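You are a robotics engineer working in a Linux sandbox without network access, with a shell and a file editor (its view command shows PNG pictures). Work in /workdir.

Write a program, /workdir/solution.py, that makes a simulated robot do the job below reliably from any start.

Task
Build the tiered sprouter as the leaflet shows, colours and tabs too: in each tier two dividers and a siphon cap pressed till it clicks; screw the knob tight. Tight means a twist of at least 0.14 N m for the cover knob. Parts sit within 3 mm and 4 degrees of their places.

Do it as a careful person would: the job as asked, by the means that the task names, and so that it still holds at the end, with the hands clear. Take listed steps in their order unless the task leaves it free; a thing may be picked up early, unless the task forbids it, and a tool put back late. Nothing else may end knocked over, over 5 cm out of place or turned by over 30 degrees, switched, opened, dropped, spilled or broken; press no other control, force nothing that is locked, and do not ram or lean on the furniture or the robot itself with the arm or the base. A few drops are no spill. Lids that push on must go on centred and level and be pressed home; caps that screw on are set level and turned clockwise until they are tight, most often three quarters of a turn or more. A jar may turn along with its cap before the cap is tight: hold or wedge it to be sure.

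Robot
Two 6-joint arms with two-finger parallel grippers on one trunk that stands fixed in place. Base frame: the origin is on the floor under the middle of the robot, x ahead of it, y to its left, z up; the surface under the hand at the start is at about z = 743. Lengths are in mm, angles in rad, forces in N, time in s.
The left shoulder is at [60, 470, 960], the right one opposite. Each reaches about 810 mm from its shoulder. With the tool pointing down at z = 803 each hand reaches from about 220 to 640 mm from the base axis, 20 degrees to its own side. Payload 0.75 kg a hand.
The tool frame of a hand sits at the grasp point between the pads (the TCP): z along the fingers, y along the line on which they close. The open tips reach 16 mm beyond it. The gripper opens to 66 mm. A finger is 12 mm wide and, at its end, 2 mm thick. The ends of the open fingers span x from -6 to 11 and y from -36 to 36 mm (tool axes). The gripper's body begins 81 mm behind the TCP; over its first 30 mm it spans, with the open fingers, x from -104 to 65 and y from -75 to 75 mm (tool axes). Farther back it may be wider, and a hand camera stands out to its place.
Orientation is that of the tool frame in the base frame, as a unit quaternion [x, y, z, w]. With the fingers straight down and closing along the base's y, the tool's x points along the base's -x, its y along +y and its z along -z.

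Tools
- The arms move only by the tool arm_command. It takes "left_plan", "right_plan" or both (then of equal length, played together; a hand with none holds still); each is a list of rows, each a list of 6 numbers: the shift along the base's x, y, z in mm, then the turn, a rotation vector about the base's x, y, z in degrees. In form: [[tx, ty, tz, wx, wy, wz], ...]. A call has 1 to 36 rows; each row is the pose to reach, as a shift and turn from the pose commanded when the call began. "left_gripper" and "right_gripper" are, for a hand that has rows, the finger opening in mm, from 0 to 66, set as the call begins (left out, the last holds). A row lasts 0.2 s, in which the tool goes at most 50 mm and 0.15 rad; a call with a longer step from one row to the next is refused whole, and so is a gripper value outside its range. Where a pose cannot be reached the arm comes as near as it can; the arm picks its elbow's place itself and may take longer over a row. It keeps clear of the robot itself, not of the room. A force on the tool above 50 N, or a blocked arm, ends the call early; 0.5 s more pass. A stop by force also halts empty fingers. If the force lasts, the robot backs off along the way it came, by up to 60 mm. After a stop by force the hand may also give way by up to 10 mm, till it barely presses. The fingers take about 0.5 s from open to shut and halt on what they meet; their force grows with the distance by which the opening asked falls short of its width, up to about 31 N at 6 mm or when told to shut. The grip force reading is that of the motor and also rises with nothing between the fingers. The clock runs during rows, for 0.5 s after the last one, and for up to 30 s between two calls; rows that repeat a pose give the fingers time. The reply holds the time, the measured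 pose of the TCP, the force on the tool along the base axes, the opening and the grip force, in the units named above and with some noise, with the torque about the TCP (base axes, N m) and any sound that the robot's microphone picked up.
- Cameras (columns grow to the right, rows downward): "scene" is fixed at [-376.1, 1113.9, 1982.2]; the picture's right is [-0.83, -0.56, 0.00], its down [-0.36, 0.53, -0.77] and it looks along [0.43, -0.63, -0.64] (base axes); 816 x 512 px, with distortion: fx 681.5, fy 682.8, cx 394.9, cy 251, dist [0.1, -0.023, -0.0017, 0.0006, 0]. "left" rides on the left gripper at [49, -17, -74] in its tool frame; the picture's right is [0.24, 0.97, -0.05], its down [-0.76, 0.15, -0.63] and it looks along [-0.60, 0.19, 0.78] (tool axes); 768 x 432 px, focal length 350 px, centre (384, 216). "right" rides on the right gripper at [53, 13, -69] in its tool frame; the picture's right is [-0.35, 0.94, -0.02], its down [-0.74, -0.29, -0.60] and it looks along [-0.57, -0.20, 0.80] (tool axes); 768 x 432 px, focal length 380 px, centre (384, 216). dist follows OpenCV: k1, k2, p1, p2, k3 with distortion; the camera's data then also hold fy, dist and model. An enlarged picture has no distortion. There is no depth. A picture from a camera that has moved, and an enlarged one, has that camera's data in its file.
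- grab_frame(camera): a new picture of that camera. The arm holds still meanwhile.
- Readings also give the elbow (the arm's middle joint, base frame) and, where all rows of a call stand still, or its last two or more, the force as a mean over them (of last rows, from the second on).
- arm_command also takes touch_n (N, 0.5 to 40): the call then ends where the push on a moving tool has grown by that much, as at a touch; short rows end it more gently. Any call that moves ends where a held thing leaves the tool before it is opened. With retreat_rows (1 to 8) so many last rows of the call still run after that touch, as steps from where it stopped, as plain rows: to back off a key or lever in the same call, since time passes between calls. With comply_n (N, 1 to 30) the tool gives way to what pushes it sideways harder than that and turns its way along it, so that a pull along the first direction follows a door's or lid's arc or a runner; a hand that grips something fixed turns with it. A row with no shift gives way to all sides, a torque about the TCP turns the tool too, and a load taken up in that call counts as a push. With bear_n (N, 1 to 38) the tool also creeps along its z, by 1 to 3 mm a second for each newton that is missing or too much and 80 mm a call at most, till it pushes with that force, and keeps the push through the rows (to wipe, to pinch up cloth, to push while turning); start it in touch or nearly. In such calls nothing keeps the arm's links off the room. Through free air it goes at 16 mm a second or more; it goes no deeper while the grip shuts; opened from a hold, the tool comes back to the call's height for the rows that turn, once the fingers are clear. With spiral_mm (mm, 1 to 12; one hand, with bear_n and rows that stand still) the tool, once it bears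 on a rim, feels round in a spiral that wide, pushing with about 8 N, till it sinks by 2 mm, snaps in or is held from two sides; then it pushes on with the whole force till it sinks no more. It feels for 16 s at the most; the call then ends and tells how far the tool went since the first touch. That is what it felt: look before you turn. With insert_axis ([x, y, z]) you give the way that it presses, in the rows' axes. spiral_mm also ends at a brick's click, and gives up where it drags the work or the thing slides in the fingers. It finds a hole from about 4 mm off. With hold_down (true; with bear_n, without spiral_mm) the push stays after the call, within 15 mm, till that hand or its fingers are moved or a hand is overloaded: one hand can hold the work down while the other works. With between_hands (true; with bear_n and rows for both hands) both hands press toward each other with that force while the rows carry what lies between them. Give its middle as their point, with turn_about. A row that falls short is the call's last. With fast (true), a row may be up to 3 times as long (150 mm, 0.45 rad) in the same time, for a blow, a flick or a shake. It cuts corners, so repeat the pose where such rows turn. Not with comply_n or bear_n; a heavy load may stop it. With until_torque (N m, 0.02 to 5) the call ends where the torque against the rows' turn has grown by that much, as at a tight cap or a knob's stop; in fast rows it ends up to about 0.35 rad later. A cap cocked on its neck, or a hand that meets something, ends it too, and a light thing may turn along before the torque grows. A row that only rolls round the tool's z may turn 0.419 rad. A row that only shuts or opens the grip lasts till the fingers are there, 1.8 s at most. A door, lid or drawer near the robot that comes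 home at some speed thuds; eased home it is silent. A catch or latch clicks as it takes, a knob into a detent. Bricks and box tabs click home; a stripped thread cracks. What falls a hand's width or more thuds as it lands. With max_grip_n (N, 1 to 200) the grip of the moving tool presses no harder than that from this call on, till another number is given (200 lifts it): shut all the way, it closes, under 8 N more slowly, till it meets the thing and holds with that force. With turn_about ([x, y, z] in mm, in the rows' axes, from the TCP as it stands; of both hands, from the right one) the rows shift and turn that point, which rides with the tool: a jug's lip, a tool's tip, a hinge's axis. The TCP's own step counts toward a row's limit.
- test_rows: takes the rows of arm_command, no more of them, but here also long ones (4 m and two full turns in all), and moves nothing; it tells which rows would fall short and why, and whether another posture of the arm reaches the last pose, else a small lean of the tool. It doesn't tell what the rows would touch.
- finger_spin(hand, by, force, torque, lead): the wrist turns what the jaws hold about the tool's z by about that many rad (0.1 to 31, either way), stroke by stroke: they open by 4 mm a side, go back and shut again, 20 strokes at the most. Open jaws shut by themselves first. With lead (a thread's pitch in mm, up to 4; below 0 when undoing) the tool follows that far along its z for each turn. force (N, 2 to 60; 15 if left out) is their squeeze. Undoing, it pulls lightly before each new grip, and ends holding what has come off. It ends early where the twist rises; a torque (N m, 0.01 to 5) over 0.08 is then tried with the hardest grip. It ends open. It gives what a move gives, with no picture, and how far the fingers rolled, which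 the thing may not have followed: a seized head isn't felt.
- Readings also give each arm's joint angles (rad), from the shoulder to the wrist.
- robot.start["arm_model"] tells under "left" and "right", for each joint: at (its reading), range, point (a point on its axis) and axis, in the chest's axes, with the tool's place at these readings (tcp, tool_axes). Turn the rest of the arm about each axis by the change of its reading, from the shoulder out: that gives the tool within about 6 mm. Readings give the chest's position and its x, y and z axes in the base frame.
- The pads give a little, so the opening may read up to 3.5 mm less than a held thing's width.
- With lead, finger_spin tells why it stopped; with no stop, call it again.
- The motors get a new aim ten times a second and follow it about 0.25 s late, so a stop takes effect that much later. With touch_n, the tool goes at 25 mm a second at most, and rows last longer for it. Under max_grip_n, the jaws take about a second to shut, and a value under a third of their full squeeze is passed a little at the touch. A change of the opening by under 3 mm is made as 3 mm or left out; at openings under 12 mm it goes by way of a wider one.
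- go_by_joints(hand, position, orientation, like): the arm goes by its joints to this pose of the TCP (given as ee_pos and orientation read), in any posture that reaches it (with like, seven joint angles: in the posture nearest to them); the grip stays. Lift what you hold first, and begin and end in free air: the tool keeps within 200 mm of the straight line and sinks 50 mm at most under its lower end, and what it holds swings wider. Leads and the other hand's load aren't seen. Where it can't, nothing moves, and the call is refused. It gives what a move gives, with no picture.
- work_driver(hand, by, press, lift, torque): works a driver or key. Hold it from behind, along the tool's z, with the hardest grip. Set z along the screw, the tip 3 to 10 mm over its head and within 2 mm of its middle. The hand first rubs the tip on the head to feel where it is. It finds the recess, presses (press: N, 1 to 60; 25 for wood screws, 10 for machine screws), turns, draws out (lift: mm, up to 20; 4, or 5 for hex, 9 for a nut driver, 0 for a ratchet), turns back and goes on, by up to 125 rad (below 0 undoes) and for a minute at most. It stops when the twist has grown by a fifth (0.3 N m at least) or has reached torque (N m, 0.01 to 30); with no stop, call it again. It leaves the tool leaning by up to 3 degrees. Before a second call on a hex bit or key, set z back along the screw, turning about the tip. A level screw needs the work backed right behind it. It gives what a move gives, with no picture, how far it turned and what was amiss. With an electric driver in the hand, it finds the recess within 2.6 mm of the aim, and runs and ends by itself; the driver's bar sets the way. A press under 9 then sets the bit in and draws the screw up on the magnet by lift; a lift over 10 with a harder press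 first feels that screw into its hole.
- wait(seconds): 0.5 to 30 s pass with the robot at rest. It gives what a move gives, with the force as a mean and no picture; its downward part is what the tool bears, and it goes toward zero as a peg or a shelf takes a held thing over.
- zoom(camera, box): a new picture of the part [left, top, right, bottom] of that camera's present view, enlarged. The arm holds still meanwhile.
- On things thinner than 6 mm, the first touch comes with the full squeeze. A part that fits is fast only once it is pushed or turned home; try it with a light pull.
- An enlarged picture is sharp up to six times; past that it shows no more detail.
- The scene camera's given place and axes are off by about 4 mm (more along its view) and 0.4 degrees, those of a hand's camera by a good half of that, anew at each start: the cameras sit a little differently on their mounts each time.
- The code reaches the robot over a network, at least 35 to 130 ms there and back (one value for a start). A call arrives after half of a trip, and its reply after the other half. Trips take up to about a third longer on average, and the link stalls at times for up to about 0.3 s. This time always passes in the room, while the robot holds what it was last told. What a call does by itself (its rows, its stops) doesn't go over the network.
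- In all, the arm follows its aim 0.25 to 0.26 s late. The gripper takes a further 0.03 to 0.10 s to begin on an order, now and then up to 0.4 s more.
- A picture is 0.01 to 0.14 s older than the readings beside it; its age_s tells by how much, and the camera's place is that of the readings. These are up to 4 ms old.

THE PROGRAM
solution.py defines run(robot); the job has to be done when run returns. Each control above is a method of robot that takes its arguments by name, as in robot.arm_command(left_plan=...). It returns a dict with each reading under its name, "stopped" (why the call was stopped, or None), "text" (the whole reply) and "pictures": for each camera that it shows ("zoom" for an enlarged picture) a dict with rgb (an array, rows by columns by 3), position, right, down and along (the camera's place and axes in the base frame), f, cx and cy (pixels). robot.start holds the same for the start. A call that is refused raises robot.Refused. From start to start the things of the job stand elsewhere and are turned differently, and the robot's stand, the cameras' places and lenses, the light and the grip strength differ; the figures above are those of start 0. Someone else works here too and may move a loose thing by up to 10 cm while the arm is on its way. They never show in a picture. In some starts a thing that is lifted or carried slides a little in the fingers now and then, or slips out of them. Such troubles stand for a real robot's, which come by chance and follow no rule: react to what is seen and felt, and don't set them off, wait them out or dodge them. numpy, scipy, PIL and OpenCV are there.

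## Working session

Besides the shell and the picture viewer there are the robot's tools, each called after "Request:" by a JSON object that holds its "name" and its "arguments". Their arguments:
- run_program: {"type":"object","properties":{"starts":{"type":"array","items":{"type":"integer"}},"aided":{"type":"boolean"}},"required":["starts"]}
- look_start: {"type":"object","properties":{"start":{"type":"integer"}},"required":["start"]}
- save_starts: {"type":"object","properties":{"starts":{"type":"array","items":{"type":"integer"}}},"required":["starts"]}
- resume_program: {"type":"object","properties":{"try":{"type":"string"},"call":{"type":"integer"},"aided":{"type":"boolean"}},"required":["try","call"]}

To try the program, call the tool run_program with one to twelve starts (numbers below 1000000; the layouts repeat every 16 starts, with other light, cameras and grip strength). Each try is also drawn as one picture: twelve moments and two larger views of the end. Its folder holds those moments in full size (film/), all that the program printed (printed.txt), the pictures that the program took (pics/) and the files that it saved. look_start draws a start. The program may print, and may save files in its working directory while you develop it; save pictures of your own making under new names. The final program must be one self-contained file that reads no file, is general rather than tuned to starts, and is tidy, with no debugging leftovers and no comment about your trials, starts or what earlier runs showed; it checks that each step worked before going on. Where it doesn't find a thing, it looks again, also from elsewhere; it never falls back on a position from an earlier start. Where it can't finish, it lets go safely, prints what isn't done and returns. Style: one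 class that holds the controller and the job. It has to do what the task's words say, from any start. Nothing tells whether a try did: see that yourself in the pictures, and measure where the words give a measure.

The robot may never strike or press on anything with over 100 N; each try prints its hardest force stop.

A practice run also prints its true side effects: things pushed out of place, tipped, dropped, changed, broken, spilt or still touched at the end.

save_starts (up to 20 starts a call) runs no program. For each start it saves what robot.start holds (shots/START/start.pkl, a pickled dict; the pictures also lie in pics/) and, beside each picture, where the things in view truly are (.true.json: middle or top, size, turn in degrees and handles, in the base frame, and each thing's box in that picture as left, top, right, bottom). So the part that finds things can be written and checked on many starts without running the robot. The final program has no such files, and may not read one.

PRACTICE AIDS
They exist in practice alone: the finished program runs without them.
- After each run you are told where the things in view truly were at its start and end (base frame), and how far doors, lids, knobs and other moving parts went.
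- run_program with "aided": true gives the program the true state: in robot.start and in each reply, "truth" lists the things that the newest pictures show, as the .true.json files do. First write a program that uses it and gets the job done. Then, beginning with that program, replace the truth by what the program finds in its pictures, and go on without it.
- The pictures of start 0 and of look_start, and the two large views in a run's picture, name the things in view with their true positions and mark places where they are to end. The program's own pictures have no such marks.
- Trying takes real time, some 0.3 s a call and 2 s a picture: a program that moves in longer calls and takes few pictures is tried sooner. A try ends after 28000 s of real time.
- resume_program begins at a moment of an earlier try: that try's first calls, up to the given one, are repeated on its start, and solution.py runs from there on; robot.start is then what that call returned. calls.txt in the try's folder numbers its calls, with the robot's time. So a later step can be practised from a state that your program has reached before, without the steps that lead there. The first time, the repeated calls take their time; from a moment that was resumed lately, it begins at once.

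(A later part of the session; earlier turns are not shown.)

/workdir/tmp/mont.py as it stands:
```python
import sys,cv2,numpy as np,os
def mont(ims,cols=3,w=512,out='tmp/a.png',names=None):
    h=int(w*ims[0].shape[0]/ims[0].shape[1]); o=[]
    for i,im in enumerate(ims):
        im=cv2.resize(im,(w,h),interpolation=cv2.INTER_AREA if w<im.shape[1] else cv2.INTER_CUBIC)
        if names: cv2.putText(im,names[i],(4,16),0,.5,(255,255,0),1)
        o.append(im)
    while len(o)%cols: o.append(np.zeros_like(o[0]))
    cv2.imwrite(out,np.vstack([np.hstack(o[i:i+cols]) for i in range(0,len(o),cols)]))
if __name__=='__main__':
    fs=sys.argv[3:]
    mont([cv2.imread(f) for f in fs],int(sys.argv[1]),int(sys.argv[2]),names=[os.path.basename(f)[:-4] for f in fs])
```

```bash
cd /workdir && cut -c1-130 runs/021_start0/log.txt | grep -v -E "plan div|^  #\[" | sed 's/ inhand.*//' | head -150
```

```text
#127 t=0 cpu=0 add . green tier [-24.0, 0.0, 8.0]
#127 t=0 cpu=1 view_from left [351.94, 37.97, 811.44] 310 40 -0.98
#128 t=235 cpu=1 pick .
    glide x1 off [ 0.3  0.3 -0.7] [0.1 0.5 0.2] F [ 2.3 -0.2  2.4] w 17.2
    glide x1 off [ 0.3  0.6 -0.5] [ 0.1 -0.1 -0.3] F [ 2.5 -0.2  2.6] w 17.2
    #134 grip (0,) w 3.0 N 31.0 F [-0.2 -0.1  1.8]
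    glide x1 off [-1.   0.2 -1.1] [ 0.1 -0.3  0. ] F [ 3.8  0.9 -3.9] w 3.0
#135 t=245 cpu=1 seat .
    watch True off [ 1.3 -0.  53.6] [-0.1  0.4  0.4]
#139 t=250 cpu=1 thread . 32 [0.0, 0.0, 0.0]
    glide x2 off [-0.5  0.3  0.6] [ 0.2 -0.1 -0.1] F [ 7.4 11.1 -1.1] w 3.0
    watch True off [ 0.6 -0.1 38.6] [-0.2 -0.1 -0.1]
    glide x1 off [ 0.6 -0.1 -1.4] [ 0.  -0.2 -0. ] F [-6.1 -9.5 -0.6] w 3.0
    glide x1 off [ 0.4 -0.3 -1.9] [-0.2  0.1 -0.1] F [ -8.  -11.9  -0.9] w 3.0
    glide x1 off [ 0.2  0.1 -1.5] [-0.2  0.1 -0.1] F [ 5.4  9.3 -1.2] w 3.0
    glide x1 off [-0.5 -0.6 -0.8] [-0.2  0.1 -0.1] F [ 7.  11.8 -0.6] w 3.0
    watch True off [ 0.5  0.5 26.1] [ 0.1 -0.1  0.1]
#149 t=259 cpu=2 thread . 18 [0.0, 0.0, 0.0]
    glide x1 off [-0.2  0.5  1.2] [ 0.2 -0.   0.1] F [1.8 3.9 2.8] w 3.0
    watch True off [ 0.4 -0.6 24.8] [-0.1 -0.1  0.1]
    glide x1 off [ 0.1 -0.4 -0.7] [-0.3  0.1  0.1] F [-4.4 -6.6  1.1] w 3.0
    glide x1 off [-0.3 -0.9 -1.6] [-0.5  0.3 -0.2] F [-1.2 -1.3  0.6] w 3.0
    glide x1 off [-0.4  0.3 -0.6] [-0.2  0.3  0.2] F [-2.9 -5.1 -1.1] w 3.0
    glide x1 off [ 0.   0.3 -0.7] [-0.1  0.2  0.2] F [2.6 3.9 1. ] w 3.0
    glide x1 off [-0.5 -1.  -3.2] [-0.   0.1 -0.2] F [ 1.4  3.  -0.1] w 3.0
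    watch True off [-0.2  0.8  9.6] [ 0.1 -0.1 -0. ]
    glide x1 off [0.3 0.5 0.4] [ 0.1  0.1 -0.1] F [-1.1 -3.8  1. ] w 3.0
#160 t=270 cpu=2 let_go . green tier [372.0, 25.0, 789.0] [0.7, 0.7, 0.7, 0.01, 0.01, 0.01]
    #162 grip (np.float64(16.976679422071044),) w 16.8 N 0.1 F [-2.7 -6.5 -0.3]
    glide x1 off [-0.8 -0.5 -1. ] [-0.1  0.1  0. ] F [-1.4 -1.8 -3.3] w 16.8
    #164 grip (66.0,) w 66.0 N 0.1 F [ 3.1  5.4 -2.2]
    watch True off [ 0.2  0.3 -0. ] [ 0.1  0.3 -0.3]
#166 t=276 cpu=2 add . green tier [24.0, 0.0, 8.0]
#166 t=276 cpu=3 park right
#167 t=282 cpu=3 view_from left [350.73, 36.9, 810.94] 310 40 -0.98
#168 t=283 cpu=3 pick .
    glide x3 off [ 0.   0.3 -0.6] [-0.1  0.1  0.1] F [4.  0.5 2.1] w 16.8
    glide x1 off [-0.4  0.  -0.4] [-0.3  0.7 -0.2] F [0.4 0.7 2.7] w 16.8
    #176 grip (0,) w 3.0 N 31.1 F [2.8 1.6 4.5]
    glide x1 off [-2.5 -0.4 -2.9] [-0.1  0.2 -0. ] F [-0.4  0.1 -3.5] w 3.0
#177 t=295 cpu=3 seat .
    watch True off [ 1.8 -1.2 55.7] [-1.   0.4  0.1]
#181 t=300 cpu=3 thread . 32 [0.0, 0.0, 0.0]
    glide x2 off [0.9 0.6 0.1] [0.3 0.  0. ] F [0.4 0.9 2. ] w 3.0
    watch True off [-0.3 -1.6 39.3] [-1.8 -0.4 -0.1]
    glide x2 off [0.4 1.  1.4] [ 0.3  0.3 -0.1] F [-5.9 -9.7 -0.9] w 3.0
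    watch True off [-0.1 -1.3 40. ] [-0.9 -0.7 -0.1]
    glide x1 off [-0.6 -0.7 -2.1] [ 0.2  0.9 -0.1] F [ -5.  -10.5  -0.1] w 3.0
    glide x1 off [ 0.4 -2.  -2.3] [-0.4  0.8  0.1] F [-2.3 -5.5  0.9] w 3.0
    glide x1 off [-0.8 -0.7  1.6] [ 0.2  0.9 -0.2] F [ 3.5  8.5 -1.9] w 3.0
    glide x1 off [ 1.1  1.1 -0.1] [0.6 0.4 0.1] F [2.2 4.2 1.9] w 3.0
    glide x1 off [ 0.1 -0.   0.5] [ 0.3  0.7 -0.1] F [-0.6  0.   0.4] w 3.0
    glide x1 off [-1.  -1.1  4. ] [ 0.2  1.  -0.2] F [1.3 2.5 7.4] w 3.0
    watch True off [ 0.8  2.8 28.5] [ 3.6 -0.6  0.2]
  #197 thread FAILED
#197 t=316 cpu=4 thread . 32 [0.0, 0.0, 0.0]
    glide x2 off [-0.8 -2.  -1.1] [-0.4  0.8  0.1] F [ 0.2  1.4 -3. ] w 3.0
    watch True off [-0.1  2.3 36.2] [ 0.7 -0.4 -0.1]
    glide x1 off [ 0.4  0.2 -0.9] [0.1 0.4 0.3] F [2.2 3.6 1.5] w 3.0
    glide x1 off [-0.2 -0.7  0.6] [0.2 0.4 0.1] F [2.8 5.6 1.9] w 3.0
    watch True off [ 0.   0.5 27.7] [ 0.  -0.4  0.1]
#205 t=323 cpu=5 thread . 18 [0.0, 0.0, 0.0]
    glide x1 off [ 0.1 -0.9 -0.2] [ 0.1  0.5 -0.1] F [-0.5 -0.3  2.2] w 3.0
    watch True off [ 0.1  0.7 23.6] [ 0.3 -0.5 -0.1]
    glide x1 off [-0.5 -0.5 -0.6] [-0.1  0.6 -0.1] F [-3.1 -5.9  0.9] w 3.0
    glide x1 off [0.  0.4 0. ] [ 0.1  0.5 -0.1] F [-0.8  0.7  2. ] w 3.0
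    glide x1 off [-0.  -0.1  1.6] [ 0.4  0.4 -0.1] F [2.5 4.4 2.5] w 3.0
    watch True off [-0.2 -0.1 14.4] [-0.1 -0.5 -0.3]
    glide x1 off [-0.2 -0.4 -0.5] [-0.   0.7 -0. ] F [-5.4 -9.7  4.2] w 3.0
#214 t=332 cpu=5 let_go . green tier [329.0, 49.0, 789.0] [0.7, 0.7, 0.7, 0.01, 0.01, 0.01]
    #216 grip (np.float64(16.977913338957844),) w 16.8 N 0.1 F [-3.9 -8.8  0.3]
    glide x1 off [-0.3 -0.4 -0.5] [-0.2  0.1 -0.5] F [-1.6 -2.9 -3.4] w 16.8
    #218 grip (66.0,) w 66.0 N 0.1 F [-1.3 -1.6 -3.9]
    watch True off [ 0.3  0.4 -0.5] [ 0.1  0.3 -0. ]
#220 t=338 cpu=5 add ['siphon cap 1', 'siphon cap 2', 'siphon cap 3'] green tier [50.0, 0.0, 10.0]
#220 t=338 cpu=5 inspect siphon cap 1
#220 t=338 cpu=5 view_from left [338.47, 427.88, 767.54] 170 62 -0.15
#222 t=341 cpu=6 inspect siphon cap 2
#222 t=341 cpu=6 view_from left [488.53, 395.57, 754.89] 170 62 -0.17
#224 t=344 cpu=6 inspect siphon cap 3
#224 t=344 cpu=6 view_from left [482.55, 460.02, 759.79] 170 62 -0.02
#226 t=346 cpu=6 restage siphon cap 1
    plan siphon cap 1: left cost 4.1 tilts 37 44 w 15.9 goal [396. 416. 754.] lean 8 yaw 60 cpu 0.4
#226 t=346 cpu=7 pick .
    glide x1 off [-0.2 -0.6 -0.7] [-0.9  0.  -0.1] F [ 2.7 -0.7  2. ] w 30.0
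    glide x3 off [-0.9  0.4  0.8] [-0.2  0.1 -0.3] F [-2.7  0.7  9.3] w 30.0
    #234 grip (0,) w 14.9 N 30.9 F [ 1.5 -1.   8.5]
    glide x1 off [-0.9  0.3 -1.7] [0.4 0.6 0.5] F [ 2.5 -0.8 -4.3] w 14.9
#235 t=359 cpu=7 set_down . [396.0, 416.0, 753.0]
    glide x1 off [ 0.3 -0.5 -1.1] [-0.2 -0.1 -0. ] F [ 0.7 -1.5  1.8] w 14.9
    glide x1 off [ 0.8 -0.5  2.4] [-0.6 -0.5  0. ] F [-1.7 -1.5  8.7] w 14.9
#239 t=368 cpu=7 let_go . frame 7 [396.0, 416.0, 753.0] [3.0, 3.0, 1.5, 0.0, 0.0, 0.05]
    #241 grip (np.float64(29.913606610506342),) w 30.0 N 0.0 F [-0.9  1.  -0.6]
    glide x1 off [-0.2 -0.5 -0.7] [-0.1  0.   0.2] F [ 3.7 -2.5 -4.2] w 30.0
    #243 grip (66.0,) w 66.0 N 0.0 F [-2.   0.9 -0.2]
    plan siphon cap 1: left cost 1.7 tilts 0 0 w 15.9 goal [306.  61. 791.] lean 0 yaw -29 cpu 0.0
#244 t=375 cpu=7 view_from right [349.55, 36.91, 810.71] 310 40 1.05
#245 t=378 cpu=7 pick .
    glide x2 off [-0.1  0.4 -1.3] [-0.2  0.1  0.2] F [ 3.  -0.6 -4.3] w 30.0
    glide x3 off [0.5 0.1 0.1] [-0.2  0.4 -0. ] F [1.4 0.9 1.4] w 30.0
    #254 grip (0,) w 15.2 N 31.0 F [ 2.4 -0.3  1.2]
    glide x1 off [-1.1  0.2 -1.4] [-0.1 -0.2 -0. ] F [ 2.1 -0.9 -4.9] w 15.2
#255 t=393 cpu=7 seat .
    watch True off [ 3.4 -3.  31.6] [-0.7  7.2  0.3]
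#259 t=398 cpu=8 thread . 12 [0.0, 0.0, 0.0]
    glide x1 off [-0.2 -0.7  0.5] [-0.2 -0.2 -0.1] F [-6.1  7.9  1.2] w 15.2
    watch True off [-0.7  0.6 18.4] [-0.3  0.8 -0.4]
    glide x1 off [ 0.8  0.7 -0.4] [ 0.4 -1.   0.2] F [-4.5  7.6 -0.4] w 15.2
    glide x1 off [ 0.5 -0.5 -0.5] [ 0.3 -0.7 -0.2] F [-5.2  7.8  0.8] w 15.2
    glide x1 off [ 0.3 -0.2  0.7] [ 0.4 -0.7  0.2] F [-1.   2.   1.1] w 15.2
    glide x1 off [ 0.8 -1.5  4.5] [ 0.1 -0.5  0.1] F [-5.5  9.   7.2] w 15.2
  searched  #[267, 268] rl siphon cap 1: q 0.43 sc 0.49 sh 0.41 su 6 at [308.  58. 812.] err [ 2.3 -0.7  1.3] tilt 13.7/7
    watch False off [-1.7  0.8 11.4] [-0.3  0.4  0.1]
  #268 thread FAILED
#268 t=406 cpu=9 thread . 12 [0.0, 0.0, 0.0]
    glide x2 off [-0.3 -0.3  0.1] [ 0.3 -0.4 -0.1] F [-1.2  1.8  2.2] w 15.2
    watch True off [ 0.3  0.1 18.2] [-0.4  0.4 -0.2]
    glide x1 off [-0.4  0.1 -1.7] [ 0.3 -0.5 -0.1] F [-0.8  0.8  1.9] w 15.2
    glide x1 off [ 0.9 -1.4  4.6] [-0.1 -0.8 -0. ] F [-0.8  2.3  4.9] w 15.2
  searched  #[275, 276] rl siphon cap 1: q 0.46 sc 0.51 sh 0.43 su 3 at [309.  58. 813.] err [ 2.7 -0.9  1.6] tilt 13.4/7
    watch False off [-1.8  0.7 11.5] [-0.3  0.8 -0. ]
  #276 thread FAILED
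#276 t=413 cpu=10 thread . 12 [0.0, 1.0, 0.0]
    glide x2 off [0.6 0.9 0.5] [ 0.2 -0.2  0. ] F [-1.8  1.5  1. ] w 15.2
    watch True off [ 0.  -2.3 18.5] [-0.3  0.2 -0.1]
    glide x1 off [-0.2 -0.5  0.7] [-0.3 -0.3 -0.1] F [-1.2  1.   1.3] w 15.2
    glide x1 off [-0.2 -0.4  0.2] [-0.2 -0.2 -0. ] F [0.  0.9 2.1] w 15.2
    glide x1 off [ 0.6 -1.3  3.5] [-0.1 -0.5 -0.2] F [-1.9  1.8  6.4] w 15.2
  searched  #[284, 285] rl siphon cap 1: q 0.38 sc 0.46 sh 0.39 su 4 at [309.  60. 811.] err [ 2.6 -1.3  1.1] tilt 13.8/8
    watch False off [-1.3 -0.4 10.4] [-0.1  0.5 -0.2]
  #285 thread FAILED
#285 t=422 cpu=11 thread . 12 [0.0, -1.0, 0.0]
    glide x2 off [ 0.8 -1.5  0.4] [-0.7  0.1  0.1] F [-5.4  7.6  0.8] w 15.2
    watch True off [-2.5  4.  18.2] [0.6 0.3 0.3]
    glide x2 off [ 0.1 -1.2  0.6] [-0.1  0.3  0.2] F [ 1.9 -3.   1.4] w 15.2
    watch True off [-0.5  2.3 18.4] [ 0.3 -0.2  0.2]
    glide x1 off [-0.7  0.4  0.5] [ 0.1  0.5 -0.5] F [-1.1  2.1  1.8] w 15.2
    glide x1 off [ 1.1  0.2 -1. ] [0.2 0.  0. ] F [-0.7 -0.9  2.3] w 15.2
    glide x1 off [ 0.1 -0.1  0. ] [ 0.1  0.4 -0.1] F [-0.2  0.7  1.7] w 15.2
    glide x1 off [ 0.4 -0.4  5.2] [-0.2  0.2 -0.1] F [ 0.1  0.2 10.3] w 15.2
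  searched  #[298, 299] rl siphon cap 1: q 0.43 sc 0.51 sh 0.42 su 8 at [307.  60. 813.] err [ 2.1 -0.8  0.6] tilt 12.9/9
    watch False off [-0.5  1.5 12.2] [ 0.3 -0.1 -0.1]
  #299 thread FAILED
#299 t=435 cpu=12 thread . 12 [1.0, 0.0, 0.0]
    glide x2 off [ 0.6 -0.3  1.4] [-0.3 -0.4  0.1] F [ 4.3 -6.7 -2.2] w 15.2
    watch True off [-2.1 -0.2 19.2] [0.1 0.2 0.1]
    glide x1 off [-0.2 -1.1  1.3] [-0.4  0.1  0.1] F [ 0.2 -0.5  1.9] w 15.2
    glide x1 off [-1.2 -0.3 -1.2] [0.  0.4 0.1] F [-1.4  3.   0.1] w 15.2
    glide x1 off [-0.3  1.1 -1.4] [ 0.4  0.2 -0.1] F [-3.   3.5  1.9] w 15.2
    glide x1 off [ 0.2  0.1 -0.7] [ 0.2  0.  -0.1] F [ 2.4 -4.5 -2. ] w 15.2
```

```bash
cd /workdir && grep -E "^  (searched)? *#\[(22[2-9]|2[3-5].|26[0-8])" runs/021_start0/log.txt | cut -c1-130 | grep -v -E "cap [23]"; cd runs/021_start0/ov; python3 ../../../tmp/mont.py 2 768 0247.jpg 0258.jpg 0259.jpg 0267.jpg 0268.jpg 0237.jpg; ls /workdir/tmp/a.png
```

```text
  #[222] l siphon cap 1: q 0.56 sc 0.60 sh 0.74 su 16 at [337. 426. 766.] err [-1.4 -2.4  7. ] tilt 11.1/89
  #[222] l siphon cap 1: q 0.94 sc 0.95 sh 1.00 su 0 at [341. 425. 759.] err [ 2.6 -2.9 -0.4] tilt 90.0/89
  #[222] l siphon cap 1: q 0.26 sc 0.33 sh 1.00 su 5 at [335. 426. 767.] err [-3.1 -2.   7.8] tilt 174.0/89
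  #[222] l siphon cap 1: q 0.70 sc 0.76 sh 0.79 su 3 at [339. 426. 759.] err [ 1.3 -2.3  0.3] tilt 94.7/89
  #[228] l siphon cap 1: q 0.94 sc 0.96 sh 0.81 su 1 at [340. 426. 759.] err [ 1.7 -2.3  0.2] tilt 90.0/89
  #[230] l siphon cap 1: q 0.93 sc 0.95 sh 0.81 su 0 at [340. 426. 759.] err [ 1.8 -1.9  0.4] tilt 89.9/89
  #[237] l siphon cap 1: q 0.82 sc 0.90 sh 0.34 su 2 at [397. 413. 783.] err [ 1.5 -1.   2.4] tilt 7.7/8
  #[244] l siphon cap 1: q 0.90 sc 0.91 sh 0.46 su 0 at [397. 415. 763.] err [ 0.7 -1.   0.9] tilt 0.0/0
  #[247] l siphon cap 1: q 0.78 sc 0.82 sh 0.72 su 1 at [397. 414. 763.] err [ 1.  -2.3  0.8] tilt 0.1/0
  #[250] l siphon cap 1: q 0.84 sc 0.87 sh 0.73 su 0 at [397. 414. 763.] err [ 1.1 -2.1  0.7] tilt 0.1/0
  #[256] r green tier: q 0.93 sc 0.91 sh 0.65 su 1 at [342.  41. 801.] err [1.9 0.1 0.7] yaw -0.2 tilt 0.2/0
  #[258, 259] rl siphon cap 1: q 0.71 sc 0.79 sh 0.36 su 6 at [304.  66. 831.] err [ 2.2  1.4 -0.9] tilt 4.3/0
  #[258, 259] rl green tier: q 0.80 sc 0.77 sh 0.55 su 12 at [342.  41. 801.] err [ 2.  -0.1  0.7] yaw -0.3 tilt 0.1/0
  #[261, 262] rl siphon cap 1: q 0.76 sc 0.84 sh 0.40 su 1 at [306.  60. 819.] err [1.2 0.2 1. ] tilt 0.9/7
  #[261, 262] rl green tier: q 0.89 sc 0.82 sh 0.50 su 6 at [342.  41. 801.] err [ 1.8 -0.1  0.8] yaw -0.2 tilt 0.2/0
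  #[267, 268] rl siphon cap 1: q 0.44 sc 0.47 sh 0.39 su 12 at [309.  58. 812.] err [ 2.9 -0.7  1.2] tilt 10.5/7
  searched  #[267, 268] rl siphon cap 1: q 0.43 sc 0.49 sh 0.41 su 6 at [308.  58. 812.] err [ 2.3 -0.7  1.3] tilt 13.7/7
/workdir/tmp/a.png
```

View /workdir/tmp/a.png

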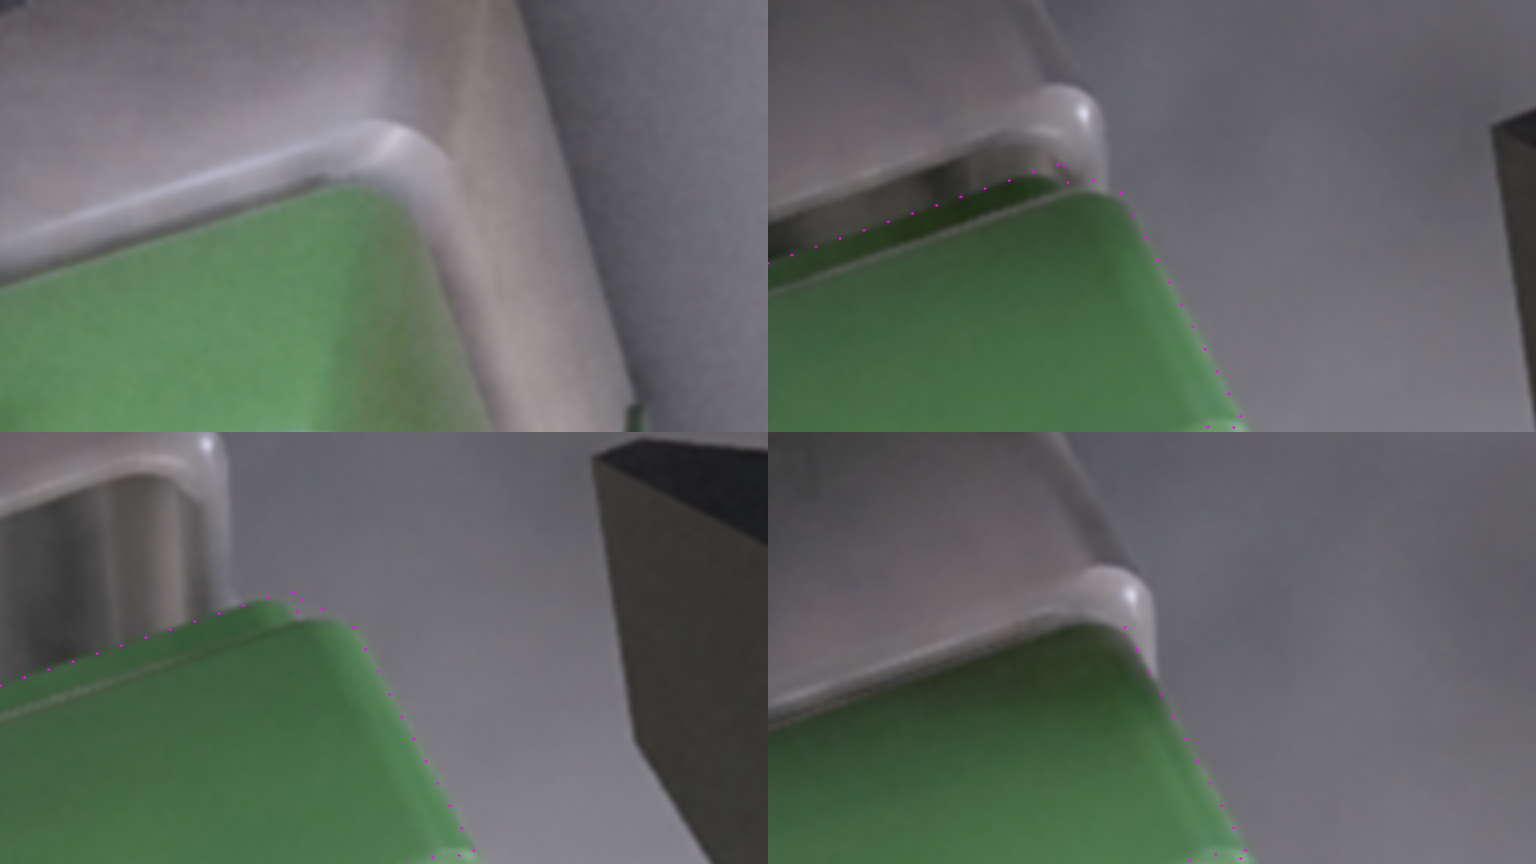

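```bash
cd /workdir && sed -i "s#'tmp/a.png'#'/workdir/tmp/a.png'#" tmp/mont.py; cat > tmp/ov.sh <<'E'
#!/bin/bash
# ov.sh run cols width n...
r=$1; c=$2; w=$3; shift 3; f=""; for n in "$@"; do f="$f $(ls /workdir/runs/$r*/ov/$(printf %04d $n).jpg)"; done; python3 /workdir/tmp/mont.py $c $w $f
E
chmod +x tmp/ov.sh; tmp/ov.sh 021 2 768 258 259 267 268
```

```text
(no output)
```

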